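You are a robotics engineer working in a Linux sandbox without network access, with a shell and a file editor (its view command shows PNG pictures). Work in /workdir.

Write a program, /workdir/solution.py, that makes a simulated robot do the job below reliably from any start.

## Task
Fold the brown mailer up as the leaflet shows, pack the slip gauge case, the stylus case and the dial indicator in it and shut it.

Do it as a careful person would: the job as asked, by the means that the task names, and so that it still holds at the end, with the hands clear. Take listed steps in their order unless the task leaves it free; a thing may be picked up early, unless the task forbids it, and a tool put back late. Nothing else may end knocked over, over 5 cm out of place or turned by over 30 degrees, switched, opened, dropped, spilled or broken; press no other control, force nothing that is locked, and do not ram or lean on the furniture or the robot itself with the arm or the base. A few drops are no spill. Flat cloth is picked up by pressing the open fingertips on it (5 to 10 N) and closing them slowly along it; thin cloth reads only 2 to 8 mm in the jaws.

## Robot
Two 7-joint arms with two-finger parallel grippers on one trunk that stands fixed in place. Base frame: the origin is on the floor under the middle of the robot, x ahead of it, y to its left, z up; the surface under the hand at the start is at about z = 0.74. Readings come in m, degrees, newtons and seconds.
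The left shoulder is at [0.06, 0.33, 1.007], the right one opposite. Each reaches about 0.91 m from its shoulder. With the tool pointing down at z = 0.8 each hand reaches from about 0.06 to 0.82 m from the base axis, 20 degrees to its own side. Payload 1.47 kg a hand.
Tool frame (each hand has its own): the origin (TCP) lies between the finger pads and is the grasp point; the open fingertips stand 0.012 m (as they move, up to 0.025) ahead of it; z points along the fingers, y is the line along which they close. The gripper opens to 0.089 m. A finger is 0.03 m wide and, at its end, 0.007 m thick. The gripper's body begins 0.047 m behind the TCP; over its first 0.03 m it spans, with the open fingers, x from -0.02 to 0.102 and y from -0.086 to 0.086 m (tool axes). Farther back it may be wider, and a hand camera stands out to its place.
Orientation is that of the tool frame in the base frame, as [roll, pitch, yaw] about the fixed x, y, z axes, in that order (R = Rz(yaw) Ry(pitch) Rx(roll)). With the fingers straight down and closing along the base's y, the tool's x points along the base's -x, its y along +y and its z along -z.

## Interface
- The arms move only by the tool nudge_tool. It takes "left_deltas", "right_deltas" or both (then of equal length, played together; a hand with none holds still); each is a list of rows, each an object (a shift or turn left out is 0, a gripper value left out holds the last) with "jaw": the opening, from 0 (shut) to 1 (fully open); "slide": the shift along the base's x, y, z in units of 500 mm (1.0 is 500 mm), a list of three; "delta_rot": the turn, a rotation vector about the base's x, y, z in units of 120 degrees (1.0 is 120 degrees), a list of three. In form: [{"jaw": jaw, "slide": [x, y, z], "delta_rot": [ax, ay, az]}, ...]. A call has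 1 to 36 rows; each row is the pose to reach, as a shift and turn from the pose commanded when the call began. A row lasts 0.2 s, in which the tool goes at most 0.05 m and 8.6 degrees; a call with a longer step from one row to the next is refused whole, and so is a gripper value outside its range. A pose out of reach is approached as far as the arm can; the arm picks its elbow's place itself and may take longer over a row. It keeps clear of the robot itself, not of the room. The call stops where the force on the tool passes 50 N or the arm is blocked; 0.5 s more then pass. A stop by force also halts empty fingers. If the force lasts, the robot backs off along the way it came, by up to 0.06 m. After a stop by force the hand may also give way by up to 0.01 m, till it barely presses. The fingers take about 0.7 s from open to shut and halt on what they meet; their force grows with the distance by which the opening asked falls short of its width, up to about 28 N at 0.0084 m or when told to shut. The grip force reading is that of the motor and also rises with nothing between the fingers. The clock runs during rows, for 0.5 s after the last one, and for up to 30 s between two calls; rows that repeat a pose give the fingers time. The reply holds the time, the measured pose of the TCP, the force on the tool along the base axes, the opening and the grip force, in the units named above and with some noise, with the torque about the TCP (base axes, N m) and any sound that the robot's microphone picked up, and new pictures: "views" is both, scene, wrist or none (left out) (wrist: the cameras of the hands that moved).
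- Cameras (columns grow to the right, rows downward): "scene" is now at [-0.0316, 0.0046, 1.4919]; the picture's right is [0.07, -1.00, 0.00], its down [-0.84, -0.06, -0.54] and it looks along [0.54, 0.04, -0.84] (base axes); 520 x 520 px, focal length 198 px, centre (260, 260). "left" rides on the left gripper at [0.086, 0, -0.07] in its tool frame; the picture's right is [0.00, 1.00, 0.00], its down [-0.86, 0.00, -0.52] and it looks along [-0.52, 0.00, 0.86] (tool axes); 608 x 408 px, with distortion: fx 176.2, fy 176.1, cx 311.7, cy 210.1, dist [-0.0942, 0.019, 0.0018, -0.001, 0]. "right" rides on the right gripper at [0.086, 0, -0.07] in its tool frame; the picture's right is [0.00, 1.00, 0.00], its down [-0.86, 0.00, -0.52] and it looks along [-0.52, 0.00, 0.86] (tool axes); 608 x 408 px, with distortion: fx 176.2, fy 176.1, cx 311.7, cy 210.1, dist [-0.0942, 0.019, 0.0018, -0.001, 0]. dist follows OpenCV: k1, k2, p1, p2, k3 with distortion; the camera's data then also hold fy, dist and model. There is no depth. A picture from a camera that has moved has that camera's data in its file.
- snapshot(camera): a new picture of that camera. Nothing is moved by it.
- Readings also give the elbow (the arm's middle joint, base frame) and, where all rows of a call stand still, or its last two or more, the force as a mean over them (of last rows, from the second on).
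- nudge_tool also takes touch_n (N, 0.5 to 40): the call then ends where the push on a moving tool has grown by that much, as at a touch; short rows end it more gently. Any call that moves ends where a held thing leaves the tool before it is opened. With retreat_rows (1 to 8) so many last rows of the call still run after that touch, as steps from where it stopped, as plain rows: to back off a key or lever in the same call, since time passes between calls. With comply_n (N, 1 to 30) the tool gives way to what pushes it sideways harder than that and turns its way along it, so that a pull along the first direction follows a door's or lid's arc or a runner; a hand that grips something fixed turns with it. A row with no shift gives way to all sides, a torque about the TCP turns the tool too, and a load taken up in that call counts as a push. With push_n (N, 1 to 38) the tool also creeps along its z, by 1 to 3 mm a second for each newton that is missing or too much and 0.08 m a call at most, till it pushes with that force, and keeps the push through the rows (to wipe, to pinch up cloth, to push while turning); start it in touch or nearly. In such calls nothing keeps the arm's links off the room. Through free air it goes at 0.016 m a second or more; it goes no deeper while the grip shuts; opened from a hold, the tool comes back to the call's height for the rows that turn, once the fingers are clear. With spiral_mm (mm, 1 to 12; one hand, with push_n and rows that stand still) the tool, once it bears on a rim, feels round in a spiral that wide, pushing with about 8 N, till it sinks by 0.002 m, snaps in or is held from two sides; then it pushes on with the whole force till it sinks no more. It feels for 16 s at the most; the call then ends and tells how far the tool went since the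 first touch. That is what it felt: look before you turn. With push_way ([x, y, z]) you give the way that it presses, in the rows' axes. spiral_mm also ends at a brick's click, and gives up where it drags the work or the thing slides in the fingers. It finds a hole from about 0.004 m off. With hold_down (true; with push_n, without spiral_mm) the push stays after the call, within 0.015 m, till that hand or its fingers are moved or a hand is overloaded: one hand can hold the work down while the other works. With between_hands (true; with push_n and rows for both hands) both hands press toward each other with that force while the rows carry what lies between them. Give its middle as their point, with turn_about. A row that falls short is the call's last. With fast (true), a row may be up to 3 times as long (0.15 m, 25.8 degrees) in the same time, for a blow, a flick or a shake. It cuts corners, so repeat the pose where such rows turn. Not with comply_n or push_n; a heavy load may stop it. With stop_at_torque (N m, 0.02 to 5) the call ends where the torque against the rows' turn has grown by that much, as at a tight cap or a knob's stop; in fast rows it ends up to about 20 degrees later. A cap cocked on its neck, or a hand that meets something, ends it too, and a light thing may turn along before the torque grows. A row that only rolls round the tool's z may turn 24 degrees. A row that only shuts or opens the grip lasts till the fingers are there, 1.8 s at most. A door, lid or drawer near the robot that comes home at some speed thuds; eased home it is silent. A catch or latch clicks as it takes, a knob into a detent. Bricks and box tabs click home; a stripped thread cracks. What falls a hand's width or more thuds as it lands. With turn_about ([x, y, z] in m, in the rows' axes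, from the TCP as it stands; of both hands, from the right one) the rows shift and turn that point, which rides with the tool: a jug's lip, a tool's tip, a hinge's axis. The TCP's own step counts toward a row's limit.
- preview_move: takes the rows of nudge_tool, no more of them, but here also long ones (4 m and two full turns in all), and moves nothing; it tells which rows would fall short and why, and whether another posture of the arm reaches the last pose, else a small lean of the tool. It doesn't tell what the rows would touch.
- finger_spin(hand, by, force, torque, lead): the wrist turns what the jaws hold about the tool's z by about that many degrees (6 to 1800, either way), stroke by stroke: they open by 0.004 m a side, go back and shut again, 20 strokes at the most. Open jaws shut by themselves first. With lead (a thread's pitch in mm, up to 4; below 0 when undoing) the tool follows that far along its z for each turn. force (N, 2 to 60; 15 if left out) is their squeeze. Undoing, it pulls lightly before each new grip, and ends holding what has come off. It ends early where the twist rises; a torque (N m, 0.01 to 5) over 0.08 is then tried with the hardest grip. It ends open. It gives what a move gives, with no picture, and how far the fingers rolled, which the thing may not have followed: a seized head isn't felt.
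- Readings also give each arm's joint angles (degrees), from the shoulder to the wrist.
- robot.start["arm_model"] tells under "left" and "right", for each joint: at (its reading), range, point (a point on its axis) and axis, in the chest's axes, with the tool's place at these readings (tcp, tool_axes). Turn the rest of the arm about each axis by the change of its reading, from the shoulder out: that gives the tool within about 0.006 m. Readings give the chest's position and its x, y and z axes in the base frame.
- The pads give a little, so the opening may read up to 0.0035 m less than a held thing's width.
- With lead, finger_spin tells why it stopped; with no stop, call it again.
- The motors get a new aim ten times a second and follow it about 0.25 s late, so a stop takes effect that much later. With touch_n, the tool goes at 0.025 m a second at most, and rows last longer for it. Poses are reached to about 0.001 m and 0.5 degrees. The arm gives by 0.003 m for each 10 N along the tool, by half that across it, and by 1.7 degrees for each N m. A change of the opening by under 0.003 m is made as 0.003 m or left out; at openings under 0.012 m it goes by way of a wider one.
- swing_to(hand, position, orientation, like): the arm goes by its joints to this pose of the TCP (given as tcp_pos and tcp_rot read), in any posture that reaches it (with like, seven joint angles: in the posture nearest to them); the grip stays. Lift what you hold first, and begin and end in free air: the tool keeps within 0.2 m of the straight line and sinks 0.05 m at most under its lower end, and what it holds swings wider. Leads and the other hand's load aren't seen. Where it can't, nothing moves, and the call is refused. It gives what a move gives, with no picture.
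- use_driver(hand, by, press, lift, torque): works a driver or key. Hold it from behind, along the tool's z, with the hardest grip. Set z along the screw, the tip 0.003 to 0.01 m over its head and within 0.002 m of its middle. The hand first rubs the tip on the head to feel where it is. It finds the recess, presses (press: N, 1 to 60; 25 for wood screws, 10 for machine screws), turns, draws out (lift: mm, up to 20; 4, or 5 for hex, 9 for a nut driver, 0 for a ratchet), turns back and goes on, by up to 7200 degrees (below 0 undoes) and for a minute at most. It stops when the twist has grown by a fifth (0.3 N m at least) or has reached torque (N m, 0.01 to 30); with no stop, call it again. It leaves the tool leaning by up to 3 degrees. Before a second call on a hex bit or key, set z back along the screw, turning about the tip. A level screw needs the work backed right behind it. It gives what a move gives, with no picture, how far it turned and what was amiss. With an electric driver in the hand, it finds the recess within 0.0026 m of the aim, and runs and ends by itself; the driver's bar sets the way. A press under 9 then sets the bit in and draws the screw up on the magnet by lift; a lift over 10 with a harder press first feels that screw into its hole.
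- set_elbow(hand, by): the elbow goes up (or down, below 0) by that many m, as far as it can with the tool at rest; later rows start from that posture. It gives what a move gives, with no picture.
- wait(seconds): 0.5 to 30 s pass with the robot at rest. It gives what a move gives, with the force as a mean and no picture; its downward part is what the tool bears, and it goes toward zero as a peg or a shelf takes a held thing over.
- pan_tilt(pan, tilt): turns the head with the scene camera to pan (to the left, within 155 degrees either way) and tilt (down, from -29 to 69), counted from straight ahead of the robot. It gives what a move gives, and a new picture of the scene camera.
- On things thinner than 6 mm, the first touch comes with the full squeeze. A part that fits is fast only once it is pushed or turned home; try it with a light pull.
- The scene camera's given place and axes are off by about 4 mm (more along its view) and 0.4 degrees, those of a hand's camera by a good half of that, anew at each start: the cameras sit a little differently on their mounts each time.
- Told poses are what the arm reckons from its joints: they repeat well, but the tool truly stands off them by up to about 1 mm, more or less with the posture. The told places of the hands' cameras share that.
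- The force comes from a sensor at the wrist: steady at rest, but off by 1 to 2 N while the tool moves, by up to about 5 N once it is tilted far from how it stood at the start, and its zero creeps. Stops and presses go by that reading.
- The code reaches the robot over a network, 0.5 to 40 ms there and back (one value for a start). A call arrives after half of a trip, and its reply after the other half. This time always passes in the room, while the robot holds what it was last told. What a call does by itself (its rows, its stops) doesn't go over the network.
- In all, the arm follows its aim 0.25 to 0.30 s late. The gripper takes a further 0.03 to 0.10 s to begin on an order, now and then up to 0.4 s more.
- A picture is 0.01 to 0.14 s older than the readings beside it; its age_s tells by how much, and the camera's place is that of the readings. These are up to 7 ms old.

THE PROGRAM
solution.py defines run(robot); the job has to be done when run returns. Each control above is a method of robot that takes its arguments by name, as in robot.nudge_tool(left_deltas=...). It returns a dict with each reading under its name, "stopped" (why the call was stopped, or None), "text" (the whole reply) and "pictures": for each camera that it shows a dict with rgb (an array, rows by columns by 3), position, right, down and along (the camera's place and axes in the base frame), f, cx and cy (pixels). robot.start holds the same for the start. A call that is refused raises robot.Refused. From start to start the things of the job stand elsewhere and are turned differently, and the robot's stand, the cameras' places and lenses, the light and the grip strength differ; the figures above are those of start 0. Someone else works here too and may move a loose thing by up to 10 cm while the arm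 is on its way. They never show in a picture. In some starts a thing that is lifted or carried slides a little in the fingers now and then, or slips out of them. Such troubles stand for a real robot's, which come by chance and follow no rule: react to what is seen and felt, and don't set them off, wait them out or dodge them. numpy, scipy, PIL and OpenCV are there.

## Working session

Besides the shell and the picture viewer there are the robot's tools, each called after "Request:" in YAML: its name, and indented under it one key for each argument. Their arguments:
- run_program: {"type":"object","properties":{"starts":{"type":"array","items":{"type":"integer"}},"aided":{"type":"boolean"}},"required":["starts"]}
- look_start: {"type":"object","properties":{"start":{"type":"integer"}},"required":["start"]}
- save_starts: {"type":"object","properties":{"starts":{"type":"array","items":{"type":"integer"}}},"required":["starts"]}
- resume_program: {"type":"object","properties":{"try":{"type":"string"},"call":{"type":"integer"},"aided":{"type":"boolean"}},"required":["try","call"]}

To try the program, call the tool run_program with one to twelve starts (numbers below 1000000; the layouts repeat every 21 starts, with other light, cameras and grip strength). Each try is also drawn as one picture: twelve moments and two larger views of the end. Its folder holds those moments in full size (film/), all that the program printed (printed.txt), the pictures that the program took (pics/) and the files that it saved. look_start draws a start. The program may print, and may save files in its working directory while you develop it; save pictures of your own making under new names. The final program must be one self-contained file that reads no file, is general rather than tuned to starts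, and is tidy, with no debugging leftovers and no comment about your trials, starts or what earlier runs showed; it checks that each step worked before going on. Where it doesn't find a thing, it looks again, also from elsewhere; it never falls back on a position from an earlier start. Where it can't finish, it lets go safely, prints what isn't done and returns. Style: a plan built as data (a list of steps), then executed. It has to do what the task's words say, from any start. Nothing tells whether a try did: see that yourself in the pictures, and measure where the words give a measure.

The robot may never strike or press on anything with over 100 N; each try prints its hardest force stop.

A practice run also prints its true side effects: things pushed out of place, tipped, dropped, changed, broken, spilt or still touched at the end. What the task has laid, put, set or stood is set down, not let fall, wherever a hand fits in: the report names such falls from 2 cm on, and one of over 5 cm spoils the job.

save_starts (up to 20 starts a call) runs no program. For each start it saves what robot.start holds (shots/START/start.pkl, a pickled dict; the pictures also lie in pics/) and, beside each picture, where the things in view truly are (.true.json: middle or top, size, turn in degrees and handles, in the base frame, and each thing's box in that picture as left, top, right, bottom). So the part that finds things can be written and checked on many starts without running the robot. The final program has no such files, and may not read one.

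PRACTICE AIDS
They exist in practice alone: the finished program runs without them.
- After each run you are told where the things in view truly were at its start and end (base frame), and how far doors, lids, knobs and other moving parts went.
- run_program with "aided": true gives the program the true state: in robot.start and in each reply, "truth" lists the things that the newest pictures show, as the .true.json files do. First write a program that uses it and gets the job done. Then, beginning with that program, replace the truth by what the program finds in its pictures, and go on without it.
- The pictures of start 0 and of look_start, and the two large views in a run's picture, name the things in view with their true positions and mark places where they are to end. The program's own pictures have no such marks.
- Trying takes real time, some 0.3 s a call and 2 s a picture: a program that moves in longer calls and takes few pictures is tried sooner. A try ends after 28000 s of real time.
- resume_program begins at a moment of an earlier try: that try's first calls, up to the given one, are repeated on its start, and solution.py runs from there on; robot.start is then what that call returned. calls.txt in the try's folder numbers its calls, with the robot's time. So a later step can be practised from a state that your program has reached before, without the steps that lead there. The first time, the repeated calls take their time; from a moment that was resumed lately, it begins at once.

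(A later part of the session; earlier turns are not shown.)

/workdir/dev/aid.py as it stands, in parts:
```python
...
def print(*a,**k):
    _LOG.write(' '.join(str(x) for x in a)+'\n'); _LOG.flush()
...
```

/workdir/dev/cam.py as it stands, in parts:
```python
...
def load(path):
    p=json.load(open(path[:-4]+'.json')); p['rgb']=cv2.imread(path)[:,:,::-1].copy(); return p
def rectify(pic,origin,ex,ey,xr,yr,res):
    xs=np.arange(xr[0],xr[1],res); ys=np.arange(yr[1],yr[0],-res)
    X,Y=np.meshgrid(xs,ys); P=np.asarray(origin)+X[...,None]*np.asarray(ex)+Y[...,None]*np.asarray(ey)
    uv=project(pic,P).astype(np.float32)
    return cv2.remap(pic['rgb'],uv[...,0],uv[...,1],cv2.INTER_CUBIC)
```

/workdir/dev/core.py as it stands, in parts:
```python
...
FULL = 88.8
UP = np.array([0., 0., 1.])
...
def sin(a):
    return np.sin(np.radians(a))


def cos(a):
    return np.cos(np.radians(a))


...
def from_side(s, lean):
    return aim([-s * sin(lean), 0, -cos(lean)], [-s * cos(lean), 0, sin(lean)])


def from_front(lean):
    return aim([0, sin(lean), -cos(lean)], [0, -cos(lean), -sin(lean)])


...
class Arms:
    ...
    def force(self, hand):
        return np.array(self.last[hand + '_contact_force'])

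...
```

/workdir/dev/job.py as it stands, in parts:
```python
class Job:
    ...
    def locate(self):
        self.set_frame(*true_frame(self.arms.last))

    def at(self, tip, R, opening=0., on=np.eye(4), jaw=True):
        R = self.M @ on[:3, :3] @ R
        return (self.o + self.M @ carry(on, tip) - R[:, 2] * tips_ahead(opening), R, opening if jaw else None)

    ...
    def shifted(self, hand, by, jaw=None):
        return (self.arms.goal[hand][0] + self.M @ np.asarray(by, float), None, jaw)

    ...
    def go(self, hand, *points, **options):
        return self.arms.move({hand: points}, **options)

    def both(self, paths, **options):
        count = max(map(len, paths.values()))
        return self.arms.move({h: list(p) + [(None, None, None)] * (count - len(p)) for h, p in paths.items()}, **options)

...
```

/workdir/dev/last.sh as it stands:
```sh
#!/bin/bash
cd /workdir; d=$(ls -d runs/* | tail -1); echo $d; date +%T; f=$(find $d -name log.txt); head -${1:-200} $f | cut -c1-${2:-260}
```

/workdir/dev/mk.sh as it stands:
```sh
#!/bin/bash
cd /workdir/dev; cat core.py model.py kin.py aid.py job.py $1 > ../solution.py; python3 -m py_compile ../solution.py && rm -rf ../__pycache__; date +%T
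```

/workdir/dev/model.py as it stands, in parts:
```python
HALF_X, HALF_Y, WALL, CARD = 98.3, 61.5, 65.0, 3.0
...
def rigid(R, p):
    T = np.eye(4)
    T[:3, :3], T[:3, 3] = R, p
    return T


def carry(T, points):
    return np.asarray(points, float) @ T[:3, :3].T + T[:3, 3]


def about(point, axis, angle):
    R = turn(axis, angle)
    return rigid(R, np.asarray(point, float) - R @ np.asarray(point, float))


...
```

```bash
cd /workdir; for r in 018 021 029 032 033 037; do echo == $r; cut -c1-175 $(find runs/${r}_start10 -name log.txt) | head -42; done | head -150
```

```text
== 018
ready t4 L(-29.5,-150.3,50.7) F(-0.2,0.3,-0.3) w0 q[54,3,-22,142,2,35,-164] R(-14.5,42.2,50.0) F(0.2,0.3,0.0) w0 q[54,58,-46,70,62,82,-48] B(0,0,1) y-105 t0  
hold t8 L(-29.5,-150.6,50.4) F(0.0,0.0,0.0) w0 R(-16.2,43.2,3.3) F(4.3,-3.6,19.6) w0 B(-1,1,1) y-105 t0  
edge t10 L(-29.8,-141.8,0.1) F(0.2,0.1,-0.1) w0 R(-16.2,43.1,3.3) F(3.9,-4.0,21.5) w0 B(-1,1,1) y-105 t0  
push t12 L(-30.3,-136.1,0.5) F(-1.6,-11.5,6.3) w0 R(-16.2,47.0,3.4) F(2.8,0.4,21.8) w0 B(-1,5,1) y-105 t0  
arc t13 L(-31.3,-134.0,9.3) F(-1.0,-10.0,-1.3) w0 R(-16.5,48.1,3.6) F(1.5,2.5,21.3) w0 B(-1,6,1) y-105 t0 fw=8 
arc t15 L(-30.9,-125.7,25.7) F(-1.9,-10.0,-1.0) w0 R(-16.2,50.1,3.5) F(0.5,5.1,20.6) w0 B(-1,10,1) y-106 t0 fw=22 
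arc t16 L(-30.6,-112.5,45.8) F(-3.4,-13.4,7.1) w0 R(-16.2,50.4,3.5) F(0.9,5.4,21.7) w0 B(-1,10,1) y-106 t0 fw=43 
arc t18 L(-30.4,-88.8,61.6) F(-3.0,-6.2,7.1) w0 R(-16.2,50.5,3.5) F(1.0,5.1,21.9) w0 B(-1,10,1) y-106 t0 fw=68 
off t19 L(-28.3,-138.1,53.8) F(-0.2,0.5,-0.2) w0 R(-15.0,41.9,3.5) F(1.2,4.9,22.1) w0 B(-0,2,1) y-106 t0 fw=31 
over t22 L(-29.9,-43.2,31.7) F(-0.1,-2.3,2.5) w0 R(-15.0,41.9,3.5) F(1.1,4.8,22.2) w0 B(-0,2,1) y-106 t0 fw=134 
rest t24 L(-30.1,-124.8,95.2) F(0.3,0.2,-0.4) w0 R(-15.1,41.8,3.5) F(1.1,4.8,22.2) w0 B(-0,2,1) y-106 t0 fw=66 
free t25 L(-30.2,-124.3,94.8) F(0.3,0.2,0.0) w0 R(-13.3,33.7,31.7) F(-0.2,0.3,0.3) w0 B(1,-2,2) y-106 t0 fw=66 
pinched t31 L(-35.2,-74.3,35.6) F(0.3,0.6,-0.5) w3 q[46,12,-18,140,82,18,-157] R(119.5,99.6,150.3) F(0.1,-0.1,0.1) w0 q[66,32,-58,103,53,60,-88] B(-0,1,2) y-106 t0 fw=67 
brought t33 L(-35.2,-74.3,35.1) F(0.4,0.7,-0.3) w3 q[57,14,-10,137,108,0,-153] R(92.9,97.5,150.3) F(0.1,-0.1,0.1) w0 q[66,32,-58,103,53,60,-88] B(0,1,2) y-90 t0 fw=68 
beside t36 L(-35.1,-75.2,35.2) F(0.2,0.4,-0.3) w3 q[57,14,-10,137,108,0,-153] R(169.0,205.3,18.5) F(3.4,-1.0,11.9) w0 q[5,74,-25,59,93,96,-132] B(0,0,2) y-90 t0 fw=68 
rolled t36 L(-43.0,-73.8,48.7) F(0.9,1.3,2.0) w3 R(169.5,204.6,18.5) F(0.6,-0.5,1.9) w0 B(-6,2,20) y-89 t7 fw=68 low=2 lwt=4 
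under t38 L(-43.3,-73.5,48.9) F(1.2,1.6,2.4) w3 R(99.7,204.7,18.2) F(1.1,-1.0,1.2) w0 B(-7,2,21) y-89 t7 fw=69 low=2 lwt=4 rlw=3 
let go t41 L(-34.4,-94.7,84.9) F(-0.1,0.6,-0.1) w30 R(100.2,204.8,18.4) F(0.8,-0.4,1.3) w0 B(-5,0,11) y-88 t8 fw=66 rlw=3 
hold t47 L(-30.3,-8.4,5.1) F(-4.7,-7.6,21.8) w0 q[47,28,-16,118,29,33,-80] R(100.4,204.6,18.5) F(1.4,1.4,-1.1) w0 q[12,72,-25,63,96,91,-132] B(-6,1,1) y-88 t0 bw=11 fw=66 lid=
swept t48 L(-29.9,-7.0,5.2) F(-3.7,-5.4,21.9) w0 R(100.9,170.3,89.3) F(1.2,2.3,-0.3) w0 B(-5,2,1) y-88 t0 bw=41 fw=66 lid=9 rlw=9 
swept t50 L(-29.7,-6.9,5.2) F(-3.3,-4.9,21.6) w0 q[47,28,-15,118,29,32,-80] R(100.1,68.0,146.5) F(1.0,1.2,1.0) w0 q[14,41,-22,107,94,102,-146] B(-5,2,1) y-88 t0 bw=91 fw=66 li
eased t52 L(-29.7,-6.8,5.2) F(-3.4,-5.3,22.1) w0 R(100.9,161.0,96.7) F(1.2,0.7,0.2) w0 B(-5,2,1) y-88 t0 bw=52 fw=66 lid=2 rlw=2 
hold t59 L(-187.8,-9.4,12.4) F(-2.0,-9.1,28.9) w0 q[20,24,-21,128,69,56,-145] R(101.0,160.7,96.3) F(1.5,0.7,0.3) w0 q[9,61,-19,79,99,102,-138] B(-9,-9,2) y-92 t0 bw=46 lid=2 r
swept t62 L(-187.1,-8.3,12.6) F(-1.3,-7.9,28.6) w0 q[20,24,-21,128,69,56,-145] R(99.4,-35.7,120.0) F(1.1,0.3,1.4) w0 q[16,33,-22,128,90,100,-159] B(-8,-11,2) y-93 t0 rlw=5 
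to141 t62 L(-187.1,-8.4,12.6) F(-1.2,-7.7,28.4) w0 R(99.4,-45.1,108.9) F(0.4,1.2,1.1) w0 B(-8,-11,2) y-93 t0 rlw=5 
to146 t63 L(-187.1,-8.3,12.6) F(-1.1,-7.6,28.4) w0 R(100.0,-52.9,99.2) F(0.4,1.6,2.0) w0 B(-8,-11,2) y-93 t0 rlw=7 
to150 t64 L(-187.1,-8.2,12.6) F(-0.9,-7.6,28.3) w0 R(100.1,-58.2,90.9) F(1.0,2.2,1.9) w0 B(-8,-11,2) y-93 t0 lbe=-3 rbe=-3 rlw=10 
dwelt t72 L(-187.1,-8.1,12.6) F(-0.9,-7.2,28.0) w0 R(100.2,-58.6,90.7) F(0.9,0.4,2.2) w0 B(-8,-11,2) y-93 t0 lbe=-6 rbe=-6 rlw=9 
rest t74 L(-187.1,-8.0,12.6) F(-1.1,-7.1,28.0) w0 R(100.4,105.2,125.7) F(1.3,0.1,0.1) w0 B(-8,-11,2) y-93 t0 bw=79 rlw=2 
rest5 t79 L(-187.0,-7.9,12.6) F(-1.7,-7.3,28.1) w0 R(170.8,115.2,125.7) F(0.9,0.2,0.1) w0 B(-8,-11,2) y-93 t0 rlw=2 
free t80 L(-187.5,-10.4,99.6) F(0.0,1.2,-0.7) w0 R(170.4,115.5,125.2) F(1.0,0.3,0.2) w0 B(-8,-11,2) y-93 t0 rlw=2 
== 021
let go t118 L(-35.1,-95.8,81.1) F(0.4,0.4,-0.3) w30 R(197.9,-47.0,137.4) F(1.0,0.1,-0.1) w43 B(3,2,1) y-90 t0 bw=75 fw=67 rbe=93 rfe=94 
away t121 L(-199.7,-51.1,99.5) F(-0.0,1.4,-0.7) w0 q[44,25,-58,133,75,88,-152] R(198.2,-47.2,137.3) F(1.0,0.0,-0.2) w43 q[15,25,-36,129,76,99,-156] B(3,2,1) y-90 t0 bw~75 rfe=
pinched t126 L(-202.8,-53.6,99.5) F(0.1,1.0,-0.8) w0 q[44,25,-58,133,75,88,-152] R(34.8,-75.2,35.8) F(0.5,0.1,1.1) w3 q[50,14,-3,137,106,-1,-152] B(-0,1,2) y-90 t0 bw=75 fw=68
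upright t127 L(-197.8,-49.0,99.6) F(0.2,1.0,-0.7) w0 q[44,25,-58,133,75,88,-152] R(35.3,-63.4,38.6) F(0.3,-0.1,1.7) w3 q[47,14,-13,134,44,26,-94] B(0,0,2) y-90 t0 bw=73 fw=88 
behind t130 L(-140.5,-90.5,32.4) F(0.0,1.6,-0.8) w0 q[39,35,-46,139,90,92,-166] R(35.2,-63.0,38.8) F(0.2,-0.1,0.2) w3 q[47,14,-13,134,44,26,-94] B(0,0,2) y-90 t0 bw=73 fw=88 r
pushed t131 L(-115.7,-29.3,33.9) F(-1.1,0.8,-0.2) w0 R(35.6,-62.8,38.4) F(1.5,0.6,0.2) w3 B(1,1,1) y-91 t0 bw=73 fw=88 lfe=68 rbe=92 rfe=93 
backed t134 L(-87.9,-44.5,34.2) F(-0.6,1.3,-0.9) w39 R(35.3,-63.0,38.7) F(1.4,-0.1,0.4) w3 B(0,0,2) y-90 t0 bw=73 fw=88 lfe=110 rbe=92 rfe=93 
squeezed t138 L(-69.8,-60.3,33.9) F(-0.1,1.4,-0.7) w7 R(35.2,-63.2,38.8) F(0.4,-0.6,1.1) w3 B(0,0,2) y-90 t0 bw=73 fw=88 lfe=172 rbe=92 rfe=93 
left t141 L(-180.2,-46.5,33.9) F(0.1,1.4,-0.6) w42 R(35.2,-63.1,38.6) F(0.7,-0.2,0.5) w3 B(0,0,2) y-90 t0 bw=73 fw=88 lfe=94 rbe=92 rfe=93 
behind t143 L(-140.9,89.9,33.1) F(0.0,1.3,-0.8) w0 q[26,54,-39,100,95,97,-146] R(35.2,-63.0,38.6) F(0.3,-0.1,0.3) w3 q[47,14,-13,134,44,26,-94] B(0,0,2) y-90 t0 bw=73 fw=88 lf
pushed t146 L(-115.7,28.8,34.2) F(-1.1,1.8,-0.8) w0 R(35.4,-63.2,38.5) F(1.1,-0.5,0.1) w3 B(0,0,2) y-90 t0 bw=90 fw=88 lbe=70 lfe=94 rbe=92 rfe=93 
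backed t148 L(-88.0,43.3,34.1) F(-0.6,2.5,-1.1) w40 R(35.4,-63.4,38.5) F(1.4,-1.4,0.4) w3 B(-0,-1,2) y-90 t0 bw=89 fw=88 lbe=110 lfe=94 rbe=92 rfe=93 
squeezed t151 L(-71.0,60.8,33.6) F(-2.0,3.5,0.3) w7 R(35.9,-63.3,38.4) F(2.6,-1.8,0.6) w3 B(1,-1,1) y-90 t0 bw=88 fw=88 lbe=172 lfe=94 llw=-4 lid=-5 rbe=92 rfe=93 
left t154 L(-179.6,44.9,33.7) F(0.2,1.5,-0.6) w42 R(35.3,-62.9,38.6) F(0.7,-0.0,0.5) w3 B(0,0,2) y-90 t0 bw=79 fw=88 lbe=93 lfe=94 rbe=92 rfe=93 
SWING left [  22.    9.    6.  119.   -4.   49. -149.] [  22.7    8.7    5.9  118.9   -3.7   48.9 -149.1] 2.6999999999999886
astride t160 L(-95.8,7.2,25.5) F(-0.1,0.1,0.1) w30 q[22,22,5,122,-7,34,-147] R(35.1,-63.0,38.6) F(0.5,-0.2,0.2) w3 q[47,14,-13,134,44,26,-94] B(0,0,2) y-90 t0 bw=77 fw=88 lbe=
light t161 L(-94.7,7.2,26.0) F(-0.8,-0.1,-0.1) w3 R(35.2,-63.0,38.6) F(0.5,-0.2,0.3) w3 B(0,0,2) y-90 t0 bw=77 fw=88 lbe=91 lfe=91 rbe=92 rfe=93 
19.6
stroked t163 L(-92.1,8.8,21.5) F(-2.3,0.5,19.0) w3 R(35.4,-61.7,38.4) F(-0.1,3.2,-0.9) w4 B(1,-2,1) y-91 t0 bw=79 fw=92 lbe=92 lfe=92 rbe=92 rfe=93 
gripped t163 L(-92.6,6.3,14.4) F(-0.5,4.5,21.5) w3 R(35.5,-62.3,38.4) F(0.2,2.6,0.4) w4 B(1,-2,1) y-91 t0 bw=83 fw=92 lbe=91 lfe=92 rbe=92 rfe=93 
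19.4
let go t166 L(-93.3,4.4,9.7) F(1.3,5.1,14.9) w3 R(35.4,-65.2,91.4) F(0.7,-0.3,-0.1) w30 B(1,-3,1) y-91 t0 bw=88 fw=92 lbe=91 lfe=91 rbe=92 rfe=93 
end t167 L(-93.3,4.3,9.4) F(1.6,4.9,14.8) w3 R(35.2,-64.8,91.5) F(0.5,-0.1,0.0) w30 B(1,-3,1) y-91 t0 bw=88 fw=92 lbe=91 lfe=91 rbe=92 rfe=93 
== 029
x t204 L(-95.6,4.5,9.4) F(-0.1,-0.4,0.8) w3 R(96.5,-24.3,86.0) F(0.8,0.2,0.0) w30 B(-0,-0,2) y-90 t0 bw=89 fw=90 lbe=90 lfe=90 riw=100 row=90 rwt=80 
['stopped', 'text', 't', 'left_tcp_pos', 'left_tcp_rot', 'left_contact_force', 'left_ft_torque', 'left_gripper_width', 'left_gripper_force', 'left_joint angles', 'left_elbow',
above t205 L(-95.6,4.5,9.4) F(0.1,-0.6,0.8) w3 R(93.8,-19.8,88.0) F(0.3,-0.2,0.0) w0 B(-0,-0,2) y-90 t0 bw=89 fw=90 lbe=90 lfe=90 riw=100 row=90 rwt=80 
touch t208 L(-95.6,4.5,9.4) F(-0.1,-0.6,1.1) w3 R(93.5,-20.3,69.3) F(0.6,0.1,0.6) w0 B(-0,-0,1) y-90 t0 bw=89 fw=90 lbe=90 lfe=90 riw=99 row=90 rwt=80 heard: click, click
8 t209 L(-95.6,4.6,9.4) F(-0.1,0.1,0.4) w3 R(92.5,-20.1,68.9) F(1.5,-2.1,8.1) w0 B(-0,-0,1) y-90 t0 bw=89 fw=90 lbe=90 lfe=90 riw=99 row=90 rwt=81 
15 t211 L(-95.6,4.6,9.4) F(-0.1,0.5,0.2) w3 R(92.3,-20.1,68.4) F(3.8,-4.4,15.0) w0 B(-0,-0,1) y-90 t0 bw=89 fw=90 lbe=90 lfe=90 riw=93 row=90 rwt=87 
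25 t212 L(-95.6,4.5,9.4) F(-0.2,1.2,0.2) w3 R(91.9,-20.0,67.3) F(6.0,-7.5,26.0) w0 B(-0,-0,1) y-90 t0 bw=89 fw=90 lbe=90 lfe=90 riw=86 row=90 rwt=94 
35 t213 L(-95.7,4.6,9.4) F(-0.4,1.6,0.3) w3 R(91.9,-19.8,67.2) F(9.1,-10.2,35.0) w0 B(-0,-0,1) y-90 t0 bw=89 fw=90 lbe=90 lfe=90 riw=86 row=90 rwt=94 
t: 213.4
left_tcp_pos: [0.4984, 0.0995, 0.7728]
left_tcp_rot: [179.9, 18.2, -180.0]
left_contact_force: [1.6, 0.4, 0.3]
left_mean force: [1.57, 0.34, 0.23]
left_ft_torque: [0.01, -0.08, 0.05]
left_gripper_width: 0.0032
left_gripper_force: 19.1
left_joint angles: [35.7, 18.8, -8.6, 135.4, -29.8, 11.4, -123.6]
left_elbow: [0.1809, 0.252, 1.2681]
right_tcp_pos: [0.4817, -0.088, 0.8316]
right_tcp_rot: [-179.7, 0.0, -179.7]
right_contact_force: [-10.2, -9.1, 35.0]
right_mean force: [-10.16, -8.92, 34.15]
right_ft_torque: [-0.24, 0.26, -0.03]
right_gripper_width: 0.0
right_gripper_force: 16.8
right_joint angles: [-36.4, 40.5, 73.3, 120.0, -47.8, 57.4, -117.4]
right_elbow: [0.252, -0.4092, 1.2199]
right joints allow a turn about the tool's z of: [320.0, -70.0]
chest position: [-0.0007, -0.0001, 1.0068]
chest axes: [[1.0, 0.0, 0.0008], [0.0, 1.0, 0.0001], [-0.0008, -0.0001, 1.0]]
head pan, tilt: [-1.0, 54.8]
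open t214 L(-95.3,4.4,9.4) F(0.3,-0.3,0.2) w3 R(94.4,-20.4,90.9) F(0.9,-0.2,-0.3) w0 B(-0,-0,2) y-90 t0 bw=89 fw=90 lbe=90 lfe=90 riw=86 row=90 rwt=93 
left off t216 L(-96.1,-24.4,94.1) F(0.1,-0.3,0.0) w20 R(93.9,-20.4,91.3) F(0.1,-0.1,0.2) w0 B(-0,-0,1) y-90 t0 bw~88 fw=90 lbe=90 lfe=90 riw=86 row=90 rwt=93 
== 032
x t216 L(-95.9,-24.1,94.2) F(0.1,-0.3,0.0) w20 R(94.0,-20.1,91.6) F(0.1,-0.1,0.2) w0 B(-0,-0,1) y-90 t0 bw~88 fw=90 lbe=90 lfe=90 riw=86 row=90 rwt=93 
side held t218 L(-95.4,-23.4,94.3) F(0.1,-0.1,0.0) w20 q[34,2,-3,140,-23,24,-130] R(95.0,-25.5,35.3) F(0.5,0.1,-0.1) w10 q[-35,41,69,122,-51,53,-115] B(-0,-0,2) y-90 t0 bw=89 
SWING left [ -88.   75.  117.  117.  -32.   81. -142.] [ -87.8   75.7  116.7  117.5  -32.7   80.4 -141.1] 3.799999999999983
beside t227 L(-250.1,-24.8,7.8) F(0.1,0.9,-0.4) w0 q[-90,89,78,132,-62,57,-152] R(94.7,-25.4,35.2) F(0.2,0.1,0.0) w10 q[-34,41,69,122,-51,53,-115] B(-0,-1,2) y-90 t0 bw=89 fw=
rolled t228 L(-249.9,-24.7,7.6) F(-0.1,0.8,-0.2) w0 R(100.8,-24.5,35.5) F(0.3,-0.0,0.1) w10 B(2,1,16) y-90 t9 bw=89 fw=90 rfe=90 riw=87 row=90 rwt=94 
under t229 L(-213.7,-24.6,19.7) F(-1.2,0.8,-0.6) w0 R(101.0,-24.2,35.3) F(1.5,-0.1,0.2) w10 B(2,1,16) y-90 t9 bw=89 fw=90 lfe=90 low=3 rfe=90 riw=87 row=90 rwt=94 
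level t230 L(-214.0,-24.6,19.4) F(-0.3,0.9,-0.8) w0 R(94.8,-24.3,35.4) F(1.1,0.1,0.5) w10 B(0,1,3) y-90 t1 bw=89 fw=90 lfe=90 liw=7 low=14 lwt=8 rfe=90 riw=87 row=90 rwt=94 
risen t233 L(-105.5,-24.4,110.9) F(-0.9,1.2,-0.3) w0 q[-80,97,82,135,-56,44,-144] R(94.7,-24.5,35.4) F(0.9,-0.2,0.1) w10 q[-34,41,68,122,-50,53,-116] B(-0,-0,2) y-90 t0 bw~88 
roll110 t238 L(-77.7,-24.7,40.3) F(-0.4,0.3,1.3) w54 R(94.3,-24.7,35.2) F(0.9,-0.0,0.2) w10 B(-1,1,2) y-90 t0 bw~89 fw=90 lbe=90 lfe=90 liw=9 low=90 lwt=97 rfe=90 riw=87 row=9
deep t240 L(-83.5,-24.3,12.2) F(-1.3,-0.3,4.0) w45 q[-30,58,74,115,-67,72,-105] R(94.9,-24.6,35.1) F(0.4,-0.0,0.1) w10 q[-34,41,69,122,-50,53,-116] B(-0,-0,1) y-90 t0 bw~88 fw
closed t244 L(-94.8,-24.4,11.2) F(2.2,-0.5,4.0) w13 R(94.5,-24.7,35.1) F(-1.3,0.0,0.1) w10 B(-1,-0,2) y-90 t0 bw~88 fw=90 lbe=90 lfe=90 liw=107 low=90 lwt=70 rfe=90 riw=87 row
squeezed t245 L(-96.1,-24.2,11.2) F(0.7,-0.2,2.9) w9 R(94.9,-24.5,35.2) F(0.1,0.2,0.3) w10 B(0,1,2) y-90 t0 bw~89 fw=90 lbe=90 lfe=90 liw=110 low=90 lwt=71 rfe=90 riw=87 row=9
above t247 L(-94.5,-20.4,71.5) F(-0.1,0.0,-0.1) w0 R(94.8,-24.6,35.1) F(0.2,-0.3,0.0) w10 B(-0,-0,2) y-90 t0 bw~88 fw=90 lbe=90 lfe=90 liw=101 low=90 lwt=79 rfe=90 riw=87 row=
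pressed t249 L(-92.8,-19.8,66.9) F(-5.3,-6.5,24.2) w0 R(95.0,-24.7,35.1) F(0.5,1.0,0.0) w10 B(-0,-0,1) y-90 t0 bw~88 fw=90 lbe=90 lfe=90 liw=86 low=90 lwt=94 rfe=90 riw=87 row
off t250 L(-94.7,-20.0,84.6) F(-0.1,0.0,-0.1) w0 R(94.7,-24.8,35.1) F(0.2,-0.1,0.0) w10 B(-0,-0,2) y-90 t0 bw~89 fw=90 lbe=90 lfe=90 liw=86 low=90 lwt=93 rfe=90 riw=87 row=90 
clicks 2
free t252 L(-94.5,-20.0,84.7) F(-0.1,0.1,0.1) w0 R(95.6,-24.6,114.6) F(0.8,-0.0,0.0) w26 B(-1,-0,1) y-90 t0 bw~89 lbe=90 lfe=90 liw=86 low=90 lwt=93 rfe=90 riw=87 row=90 rwt=9
[501.       4.6667 740.    ] -90.0
SWING left [ -31.   52.   97.   77.  -52.  104. -167.] [ -31.3   49.8   94.6   77.1  -50.1  102.4 -168.3] 1.6999999999999886
SWING right [ -29.   51.   96.   76.  -52.  104. -167.] [ -29.6   49.4   93.7   76.1  -49.9  102.5 -167.6] 2.3999999999999773
over t262 L(-117.1,64.4,192.0) F(-0.1,0.0,0.2) w66 q[-38,57,91,95,-56,89,-163] R(116.7,65.5,191.0) F(0.3,-0.3,0.0) w66 q[-36,57,90,94,-56,89,-163] B(-0,0,1) y-90 t0 bw~89 lbe=
biting t264 L(-116.0,54.2,146.3) F(-2.4,0.3,-0.2) w24 q[-39,58,88,100,-58,84,-161] R(116.0,55.2,146.4) F(2.6,-0.1,-0.3) w24 q[-37,58,88,99,-58,84,-161] B(2,-0,2) y-90 t0 bw~89
pinched t271 L(-107.0,41.1,146.6) F(-2.0,0.2,-0.3) w3 R(106.1,41.7,146.3) F(2.5,-0.2,-0.3) w3 B(-0,1,2) y-91 t0 bw~90 lbe=90 llw=51 low=90 lwt=93 rbe=90 riw=87 rlw=49 row=90 r
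folded t273 L(-84.5,33.6,146.2) F(-3.0,0.3,-0.2) w3 q[-36,52,84,102,-52,79,-113] R(84.0,35.3,145.6) F(3.3,-0.3,-0.4) w3 q[-34,52,84,101,-52,79,-113] B(-1,0,2) y-91 t0 bw~90 lb
STOPPED stopped in row 3 (right hand): the held thing left the tool; the commanded pose is now the measured one
tilt t275 L(-84.7,8.8,133.1) F(-1.7,0.0,0.7) w3 R(83.8,9.6,133.2) F(2.3,0.2,0.6) w3 B(-1,0,2) y-91 t0 bw~99 liw=86 llw=97 low=90 lwt=93 lid=16 rbe=90 riw=87 rlw=95 row=90 rwt=
tilted t276 L(-86.9,-19.0,88.6) F(-0.6,-1.0,-0.1) w3 q[-44,27,85,149,-119,57,-46] R(86.3,-18.5,90.1) F(1.8,0.8,2.4) w3 q[-40,27,83,148,-117,58,-46] B(-0,2,2) y-91 t0 bw~116 lf
open t278 L(-87.1,-19.1,89.4) F(-0.4,-0.2,0.1) w16 R(86.6,-18.9,88.6) F(2.0,-0.4,-0.7) w16 B(1,2,1) y-90 t0 bw~104 lfe=90 liw=86 llw=83 low=90 lwt=93 rbe=90 rfe=90 riw=87 rlw=
off t279 L(-87.1,-48.7,117.8) F(-1.0,0.1,-0.3) w16 q[-61,28,106,153,-108,56,-54] R(86.6,-49.3,118.5) F(1.8,-0.1,-1.3) w16 q[-58,26,104,151,-107,56,-53] B(-1,-62,17) y-91 t15 b
away t280 L(-156.4,-28.7,188.5) F(0.2,0.1,0.0) w16 q[-88,48,122,158,-104,58,-77] R(157.0,-29.1,188.5) F(1.0,-0.3,-0.6) w16 q[-86,47,122,157,-104,59,-75] B(1,-49,1) y-89 t0 bw~
lid 19.0
[451.6232   3.7345 740.    ] -89.12593368534267
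SWING right [-27.   3.   9. 129.  77. 103.  28.] [-29.3   3.6  12.1 128.8  76.9 102.9  28.3] 4.899999999999977
SWING left [-26. -28.  59. 114.  20.  73. 117.] [-25.5 -27.5  58.2 114.2  18.7  73.2 118.1] 5.199999999999989
astride t295 L(-24.4,-58.8,305.0) F(-0.1,-0.1,0.6) w16 q[-26,-27,58,114,19,73,118] R(57.3,14.0,213.8) F(1.3,-0.1,-0.3) w60 q[-14,17,16,133,88,86,12] B(11,27,2) y-88 t0 bw=90 f
pinched t296 L(-24.4,-58.7,305.0) F(-0.2,-0.1,0.4) w16 R(57.6,15.6,215.8) F(1.4,0.5,3.5) w3 B(13,19,2) y-90 t0 bw=90 fw=90 liw=84 llw=46 low=90 lwt=95 lid=24 riw=84 rlw=45 rwt
folded t301 L(-24.5,-58.8,305.0) F(-0.1,0.2,0.4) w16 q[-26,-27,58,114,19,73,118] R(56.4,-51.7,130.2) F(0.6,3.6,17.7) w5 q[-15,25,16,142,87,85,-116] B(12,5,7) y-89 t5 bw=91 fw=
straddled t303 L(-23.6,-27.6,135.7) F(-0.3,5.1,11.7) w48 q[-45,-17,86,133,15,39,123] R(57.9,-60.1,119.8) F(3.4,-6.5,0.1) w3 q[-15,26,15,142,86,84,-115] B(12,3,2) y-87 t0 bw=91
handed t305 L(-25.8,-34.1,129.6) F(-0.5,-0.7,2.9) w46 R(129.0,-59.6,114.8) F(1.0,-0.1,0.1) w13 B(10,2,2) y-88 t0 bw=91 fw=90 liw=84 llw=6 low=90 lwt=95 lid=47 riw=84 rlw=6 rwt
STOPPED stopped in row 7 (left hand): the held thing left the tool; the commanded pose is now the measured one
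holder t307 L(-25.9,-34.2,129.2) F(-1.1,-0.4,1.9) w45 q[-46,-17,88,133,15,40,123] R(95.0,10.1,76.6) F(1.9,-0.1,-0.4) w0 q[-9,23,11,133,79,66,-63] B(-8,11,2) y-80 t0 bw=91 fw=9
held t308 L(-25.8,-34.4,129.8) F(-0.4,0.1,1.6) w45 R(94.8,10.0,65.5) F(4.3,-3.6,13.5) w0 B(-8,11,1) y-80 t0 bw=91 fw=90 liw=84 llw=4 low=90 lwt=95 lid=50 riw=84 rlw=3 rwt=95 t
== 033
x t276 L(-86.7,-19.9,88.7) F(-0.6,-1.0,-0.1) w3 R(86.5,-17.9,90.2) F(1.8,0.8,2.4) w3 B(-0,2,2) y-91 t0 bw~116 lfe=90 liw=86 llw=92 low=90 lwt=93 lid=52 riw=87 rlw=90 row=90 rw
off t278 L(-86.7,-19.4,88.8) F(-0.2,-0.1,1.7) w3 q[-44,27,85,149,-119,57,-46] R(87.8,-56.3,114.4) F(1.1,-0.3,-0.8) w16 q[-57,25,104,153,-109,58,-50] B(-0,4,2) y-90 t0 bw~116 f
away t279 L(-86.7,-19.4,88.8) F(-0.2,0.5,1.7) w3 q[-44,27,85,149,-119,57,-46] R(158.3,-37.5,184.5) F(1.0,0.0,-0.7) w16 q[-86,47,123,160,-108,61,-73] B(-0,4,2) y-90 t0 bw=91 fw
SWING right [-41.  -3.  21. 136.  77. 105.  -9.] [-42.9  -3.3  23.  136.4  77.5 104.9  -9.2] 4.399999999999977
astride t288 L(-86.8,-19.4,88.8) F(0.1,0.1,1.4) w3 q[-44,27,85,149,-119,57,-46] R(58.9,-62.0,158.6) F(1.3,0.0,0.0) w40 q[-26,24,28,138,86,80,-33] B(1,5,2) y-89 t0 bw~116 fw=90
pinched t289 L(-86.6,-19.7,88.3) F(1.1,-0.6,-1.0) w3 R(57.3,-63.3,158.9) F(0.3,0.4,2.6) w3 B(-1,5,2) y-89 t1 bw~117 fw=90 lbe=90 lfe=90 liw=86 low=90 lwt=93 lid=54 riw=87 rlw=
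off t291 L(-87.1,-56.1,116.1) F(-0.1,-0.0,0.0) w16 q[-61,28,106,155,-112,58,-51] R(57.8,-63.7,158.4) F(0.5,-0.4,2.6) w3 q[-26,24,28,138,86,80,-33] B(1,5,2) y-89 t0 bw~117 fw=9
away t292 L(-157.6,-36.1,186.1) F(-0.1,-0.6,0.2) w16 q[-89,49,123,160,-109,59,-76] R(57.7,-63.9,158.3) F(0.8,-0.9,2.6) w3 q[-26,24,28,138,86,80,-33] B(1,5,2) y-89 t0 bw~117 fw
folded t295 L(-157.7,-36.0,186.0) F(0.0,0.0,0.0) w16 q[-89,49,123,161,-109,59,-76] R(57.4,-60.7,111.1) F(1.3,-0.1,0.1) w3 q[-24,33,26,135,85,77,-118] B(-1,128,156) y-90 t92 bw
SWING left [ 25. -12.  18. 116.  -7.  65. 134.] [ 22.6 -11.9  19.7 115.4  -6.2  64.7 134.1] 6.099999999999966
straddled t306 L(-25.0,-38.4,123.3) F(-2.6,0.3,7.3) w46 q[20,4,20,131,-22,34,146] R(57.9,-61.0,108.8) F(3.6,-0.5,-2.1) w6 q[-24,32,26,135,85,76,-117] B(9,133,111) y-93 t82 bw=
handed t307 L(-24.8,-40.1,119.5) F(-0.0,0.1,0.1) w45 R(127.3,-61.4,110.8) F(1.1,-0.1,-0.1) w14 B(73,134,84) y-89 t77 bw~170 fw=90 liw=86 llw=87 low=90 lwt=93 lid=35 riw=87 rlw
holder t310 L(-25.0,-40.1,119.4) F(-0.1,-0.1,0.3) w45 q[20,5,20,131,-21,34,146] R(94.1,10.1,77.6) F(1.4,-1.1,1.5) w8 q[-17,29,20,125,76,62,-59] B(-6,198,74) y-78 t88 bw=91 fw=
held t311 L(-25.1,-40.2,119.4) F(-0.1,-0.1,0.2) w45 R(94.2,10.9,67.2) F(2.0,-0.7,2.6) w9 B(-6,199,72) y-78 t90 bw=91 fw=90 liw=86 llw=86 lwt=93 lid=33 riw=87 rlw=86 row=90 rwt
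tucked t315 L(-25.4,-31.3,114.2) F(-0.2,-0.2,0.1) w36 q[129,31,-84,146,-4,3,147] R(93.5,10.4,52.4) F(0.9,-0.6,2.1) w9 q[-17,33,20,124,76,61,-62] B(-9,196,76) y-78 t96 bw=91 fw
entered t316 L(-25.2,-41.7,88.0) F(0.2,-0.2,-0.2) w36 q[130,51,-75,152,3,-10,158] R(93.5,10.4,52.4) F(1.0,-0.6,2.1) w9 q[-17,33,20,124,76,61,-62] B(-9,196,76) y-78 t96 bw=91 f
```

```bash
cd /workdir/dev; cat > e6.py <<'EOF'
def run(robot):
    j=Job(robot); a=j.arms
    def test(tag,spots,force,shift,rot,step,opening=FULL,R=None,centre=None):
        j.locate(); o0,y0,M0=j.o.copy(),j.yaw,j.M.copy()
        R=from_front(0) if R is None else R
        low=CARD+15*abs(R[2,0])+4*abs(R[2,1])+opening/2*abs(R[2,1])
        P=lambda z:{h:[j.at([*s,low+z],R,opening)] for h,s in spots.items()}
        j.both(P(30)); j.both(P(1.5))
        j.both({h:[(None,None,None)]*4 for h in spots},push_n=force,push_way=[0,0,-1])
        c=j.o+j.M@np.array([*np.mean(list(spots.values()),0),0])
        n=int(max(np.linalg.norm(shift),abs(rot)*2.4)/step)
        T=lambda k:rigid(np.eye(3),j.M@np.array([*shift,0])*k/n)@about(c,UP,rot*k/n)
        j.both({h:[(carry(T(k),a.goal[h][0]),T(k)[:3,:3]@a.goal[h][1],None) for k in range(1,n+1)] for h in spots},push_n=force,push_way=[0,0,-1])
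        F=[(j.M.T@a.force(h)).round(1) for h in spots]
        j.both({h:[j.shifted(h,[0,0,90])] for h in spots},views='scene')
        want=M0.T@(carry(T(n),o0)-o0)
        j.locate(); print(tag,'want',want[:2].round(),rot,'got',(M0.T@(j.o-o0))[:2].round(),round(j.yaw-y0,1),F,a.last['t'])
    test('one 5N slow',{'left':(0,0)},5,(-50,0),0,5)
    test('one 15N slow',{'left':(0,0)},15,(50,0),0,5)
    test('one 5N fast',{'left':(0,0)},5,(0,50),0,16)
    test('one 5N rot',{'left':(0,0)},5,(0,0),20,5)
    test('one lean',{'left':(0,0)},5,(0,-50),0,5,R=from_front(25))
    test('one ears rot',{'left':(-125,-50)},5,(0,0),-20,5,R=from_side(-1,0))
    j.go('left',j.at([-135,0,90],from_front(0)))
    test('two 4N rot',{'left':(-135,0),'right':(135,0)},4,(0,0),20,5,0)
    test('two 10N rot',{'left':(-135,0),'right':(135,0)},10,(0,0),-20,5,0)
EOF
./mk.sh e6.py
```

```text
11:24:09
```

Request:
run_program:
  starts: [10]
  aided: true

```text
start 10: the program ran to its end; ended at 62 s after 41 calls; force stops 0; side effects: none; picture: runs/039_start10/film.png
truly, at the start (base frame, m): brown mailer middle [0.538, 0.05, 0.741], turned -105.0 degrees; slip gauge case middle [0.395, -0.307, 0.749], turned 161.0 degrees; brown mailer inside top [0.542, 0.049, 0.743], turned -105.0 degrees; stylus case middle [0.561, -0.338, 0.748], turned 43.0 degrees; dial indicator middle [0.404, 0.35, 0.748], turned 21.0 degrees; brown mailer right inner wall middle [0.485, -0.145, 0.741], turned to 0.0 degrees (shut 90.0, open 0.0); brown mailer right wall top middle [0.494, -0.111, 0.741], turned to 0.0 degrees (shut 90.0, open 0.0); brown mailer front wall middle [0.447, 0.075, 0.741], turned to 0.0 degrees (shut 90.0, open 0.0); brown mailer left front ear middle [0.48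, 0.193, 0.741], turned to -0.0 degrees (shut 90.0, open 0.0); brown mailer right outer wall middle [0.504, -0.076, 0.741], turned to 0.0 degrees (shut 90.0, open 0.0); brown mailer right front ear middle [0.416, -0.044, 0.741], turned to -0.0 degrees (shut 90.0, open 0.0); brown mailer left outer wall middle [0.572, 0.177, 0.741], turned to 0.0 degrees (shut 90.0, open 0.0); brown mailer left wall top middle [0.581, 0.211, 0.741], turned to 0.0 degrees (shut 90.0, open 0.0); brown mailer right back ear middle [0.595, -0.092, 0.741], turned to 0.0 degrees (shut 90.0, open 0.0); brown mailer left inner wall middle [0.59, 0.246, 0.741], turned to 0.0 degrees (shut 90.0, open 0.0); brown mailer back wall middle [0.629, 0.026, 0.741], turned to -0.0 degrees (shut 90.0, open 0.0)
truly, at the end (base frame, m): brown mailer middle [0.532, 0.047, 0.742], turned -108.0 degrees; slip gauge case middle [0.395, -0.307, 0.749], turned 161.0 degrees; brown mailer inside top [0.536, 0.046, 0.743], turned -108.0 degrees; stylus case middle [0.561, -0.338, 0.748], turned 43.0 degrees; dial indicator middle [0.404, 0.35, 0.748], turned 21.0 degrees; brown mailer right outer wall middle [0.49, -0.077, 0.742], turned to 0.0 degrees (shut 90.0, open 0.0); brown mailer left outer wall middle [0.573, 0.171, 0.742], turned to -0.0 degrees (shut 90.0, open 0.0); brown mailer right wall top middle [0.479, -0.111, 0.742], turned to 0.4 degrees (shut 90.0, open 0.0); brown mailer left wall top middle [0.585, 0.205, 0.742], turned to 0.4 degrees (shut 90.0, open 0.0); brown mailer right inner wall middle [0.468, -0.145, 0.742], turned to 0.0 degrees (shut 90.0, open 0.0); brown mailer left inner wall middle [0.596, 0.239, 0.742], turned to 0.1 degrees (shut 90.0, open 0.0); brown mailer right front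 ear middle [0.405, -0.04, 0.742], turned to 0.1 degrees (shut 90.0, open 0.0); brown mailer left back ear middle [0.659, 0.134, 0.742], turned to 0.4 degrees (shut 90.0, open 0.0); brown mailer left front ear middle [0.483, 0.192, 0.742], turned to 0.1 degrees (shut 90.0, open 0.0); brown mailer right back ear middle [0.581, -0.099, 0.742], turned to 0.1 degrees (shut 90.0, open 0.0); brown mailer back wall middle [0.621, 0.017, 0.742], turned to 0.0 degrees (shut 90.0, open 0.0)
truly, parts that move: brown mailer right inner wall turns from 90 (shut) to 0 (open) degrees: 0 at the start, 0 to 0 on the way, 0 at the end; brown mailer right wall top turns from 90 (shut) to 0 (open) degrees: 0 at the start, 0 to 0.4 on the way, 0.4 at the end; brown mailer front wall turns from 90 (shut) to 0 (open) degrees: 0 at the start, 0 to 0.2 on the way, 0 at the end; brown mailer left front ear turns from 90 (shut) to 0 (open) degrees: -0 at the start, -0 to 0.1 on the way, 0.1 at the end; brown mailer right outer wall turns from 90 (shut) to 0 (open) degrees: 0 at the start, 0 to 0 on the way, 0 at the end; brown mailer right front ear turns from 90 (shut) to 0 (open) degrees: -0 at the start, -0 to 0.1 on the way, 0.1 at the end; brown mailer left outer wall turns from 90 (shut) to 0 (open) degrees: 0 at the start, 0 to 0.3 on the way, -0 at the end; brown mailer left wall top turns from 90 (shut) to 0 (open) degrees: 0 at the start, 0 to 0.4 on the way, 0.4 at the end
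```

```bash
cd /workdir/dev; ./last.sh
```

```text
runs/039_start10
11:26:24
one 5N slow want [-50.   0.] 0 got [-29.   2.] -1.4 [array([1.8, 0.4, 5.4])] 8.1
one 15N slow want [50. -0.] 0 got [30.  4.] 0.9 [array([-4.7, -1.1, 14.2])] 15.1
one 5N fast want [-0. 50.] 0 got [ 1. 32.] 2.2 [array([-0. , -2.5,  5.2])] 20.8
one 5N rot want [0. 0.] 20 got [ 1. -0.] 0.8 [array([0.2, 1. , 5.1])] 27.6
one lean want [ -0. -50.] 0 got [  1. -36.] -1.4 [array([-0.1,  2.3,  4.9])] 35.0
one ears rot want [ 10. -46.] -20 got [ 0. -4.] -2.9 [array([0.6, 0. , 5. ])] 43.8
two 4N rot want [-0. -0.] 20 got [ 1. -3.] 11.4 [array([-0.6,  2.1,  4.4]), array([ 1.5, -1.5,  4. ])] 54.4
two 10N rot want [0. 0.] -20 got [-2.  2.] -13.1 [array([-1.3, -4.1, 10.2]), array([2.6, 3.5, 9.5])] 61.6
```

```bash
cd /workdir/dev; cat > t8.py <<'EOF'
from cam import *
np.set_printoptions(precision=2,suppress=True,linewidth=200)
for n in range(20):
    th={}
    for c in ('scene','left','right'):
        for x in json.load(open(f'../shots/{n}/pics/000_{c}.true.json'))['things']: th[x['name']]=x
    out=[]
    for c in ('scene','left','right'):
        pic=load(f'../shots/{n}/pics/000_{c}.png')
        t=th['brown mailer']; a=np.radians(t['yaw']); ex=np.array([np.cos(a),np.sin(a),0]); ey=np.array([-np.sin(a),np.cos(a),0])
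        f=lambda im:(im[...,0]-im[...,1])/(im[...,0]+im[...,1]+4)
        g=lambda im:(im[...,1]-im[...,2])/(im[...,2]+im[...,1]+4)
        card=rectify(pic,[*t['centre'][:2],.743],ex,ey,(-.08,.08),(-.05,.05),.003).astype(float)
        tab=rectify(pic,[0,0,.74],[0,-1,0],[1,0,0],(-.55,.55),(.43,.8),.005).astype(float)
        w=f(tab); m=w<-.04
        out.append(f"{np.median(f(card)):.2f} {np.median(g(card)):.2f} | {np.percentile(w[m],5):.2f} {np.median(w[m]):.2f} {np.percentile(w[m],92):.2f} {np.median(g(tab)[m]):5.2f}")
    print(n,'   '.join(out), pic['f'])
EOF
python3 t8.py
```

```text
0 0.13 0.21 | -0.09 -0.08 -0.07  0.07   0.11 0.20 | -0.11 -0.09 -0.08  0.06   0.10 0.19 | -0.12 -0.11 -0.10  0.05 176.2
1 0.09 0.15 | -0.13 -0.12 -0.10  0.01   0.08 0.15 | -0.13 -0.11 -0.11  0.01   0.10 0.16 | -0.12 -0.11 -0.09  0.02 176.2
2 0.13 0.21 | -0.10 -0.10 -0.08  0.07   0.12 0.20 | -0.11 -0.10 -0.08  0.06   0.12 0.20 | -0.11 -0.10 -0.08  0.06 176.2
3 0.09 0.17 | -0.14 -0.13 -0.11  0.03   0.08 0.16 | -0.15 -0.13 -0.12  0.02   0.07 0.15 | -0.16 -0.15 -0.12  0.02 176.2
4 0.10 0.19 | -0.12 -0.10 -0.09  0.05   0.10 0.19 | -0.10 -0.10 -0.09  0.05   0.10 0.19 | -0.12 -0.11 -0.09  0.04 176.2
5 0.09 0.15 | -0.14 -0.12 -0.10  0.01   0.11 0.18 | -0.12 -0.11 -0.10  0.04   0.10 0.18 | -0.12 -0.11 -0.10  0.03 176.2
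6 0.09 0.15 | -0.14 -0.13 -0.11  0.01   0.10 0.17 | -0.11 -0.10 -0.09  0.03   0.08 0.15 | -0.14 -0.13 -0.11  0.01 176.2
7 0.08 0.15 | -0.14 -0.13 -0.11  0.01   0.08 0.15 | -0.12 -0.11 -0.11  0.02   0.10 0.17 | -0.11 -0.10 -0.08  0.03 176.2
8 0.10 0.18 | -0.12 -0.12 -0.10  0.04   0.08 0.16 | -0.14 -0.13 -0.12  0.02   0.09 0.17 | -0.14 -0.13 -0.11  0.03 176.2
9 0.07 0.16 | -0.16 -0.14 -0.12  0.02   0.08 0.17 | -0.14 -0.13 -0.11  0.03   0.08 0.17 | -0.14 -0.13 -0.11  0.03 176.2
10 0.14 0.18 | -0.09 -0.08 -0.07  0.03   0.12 0.17 | -0.10 -0.09 -0.08  0.03   0.10 0.16 | -0.13 -0.12 -0.10  0.02 176.2
11 0.11 0.17 | -0.12 -0.11 -0.09  0.03   0.09 0.16 | -0.13 -0.12 -0.10  0.02   0.12 0.18 | -0.12 -0.10 -0.08  0.04 176.2
12 0.11 0.19 | -0.12 -0.10 -0.09  0.04   0.08 0.17 | -0.13 -0.12 -0.10  0.03   0.11 0.18 | -0.11 -0.10 -0.09  0.04 176.2
13 0.11 0.21 | -0.11 -0.10 -0.09  0.07   0.10 0.19 | -0.12 -0.11 -0.09  0.05   0.11 0.19 | -0.12 -0.11 -0.09  0.05 176.2
14 0.14 0.18 | -0.08 -0.07 -0.06  0.04   0.11 0.18 | -0.10 -0.09 -0.08  0.03   0.11 0.18 | -0.10 -0.09 -0.08  0.04 176.2
15 0.07 0.14 | -0.15 -0.14 -0.13  0.01   0.05 0.14 | -0.17 -0.16 -0.14  0.00   0.07 0.13 | -0.15 -0.13 -0.11 -0.01 176.2
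16 0.14 0.20 | -0.09 -0.09 -0.08  0.06   0.09 0.17 | -0.14 -0.13 -0.12  0.03   0.10 0.18 | -0.13 -0.12 -0.10  0.04 176.2
17 0.09 0.15 | -0.13 -0.12 -0.10  0.01   0.09 0.14 | -0.11 -0.10 -0.09  0.01   0.08 0.15 | -0.13 -0.11 -0.10  0.01 176.2
18 0.10 0.17 | -0.12 -0.11 -0.09  0.03   0.08 0.16 | -0.14 -0.13 -0.11  0.02   0.10 0.18 | -0.12 -0.10 -0.09  0.04 176.2
19 0.12 0.19 | -0.10 -0.08 -0.07  0.05   0.11 0.19 | -0.10 -0.09 -0.08  0.05   0.10 0.18 | -0.11 -0.10 -0.09  0.04 176.2
```

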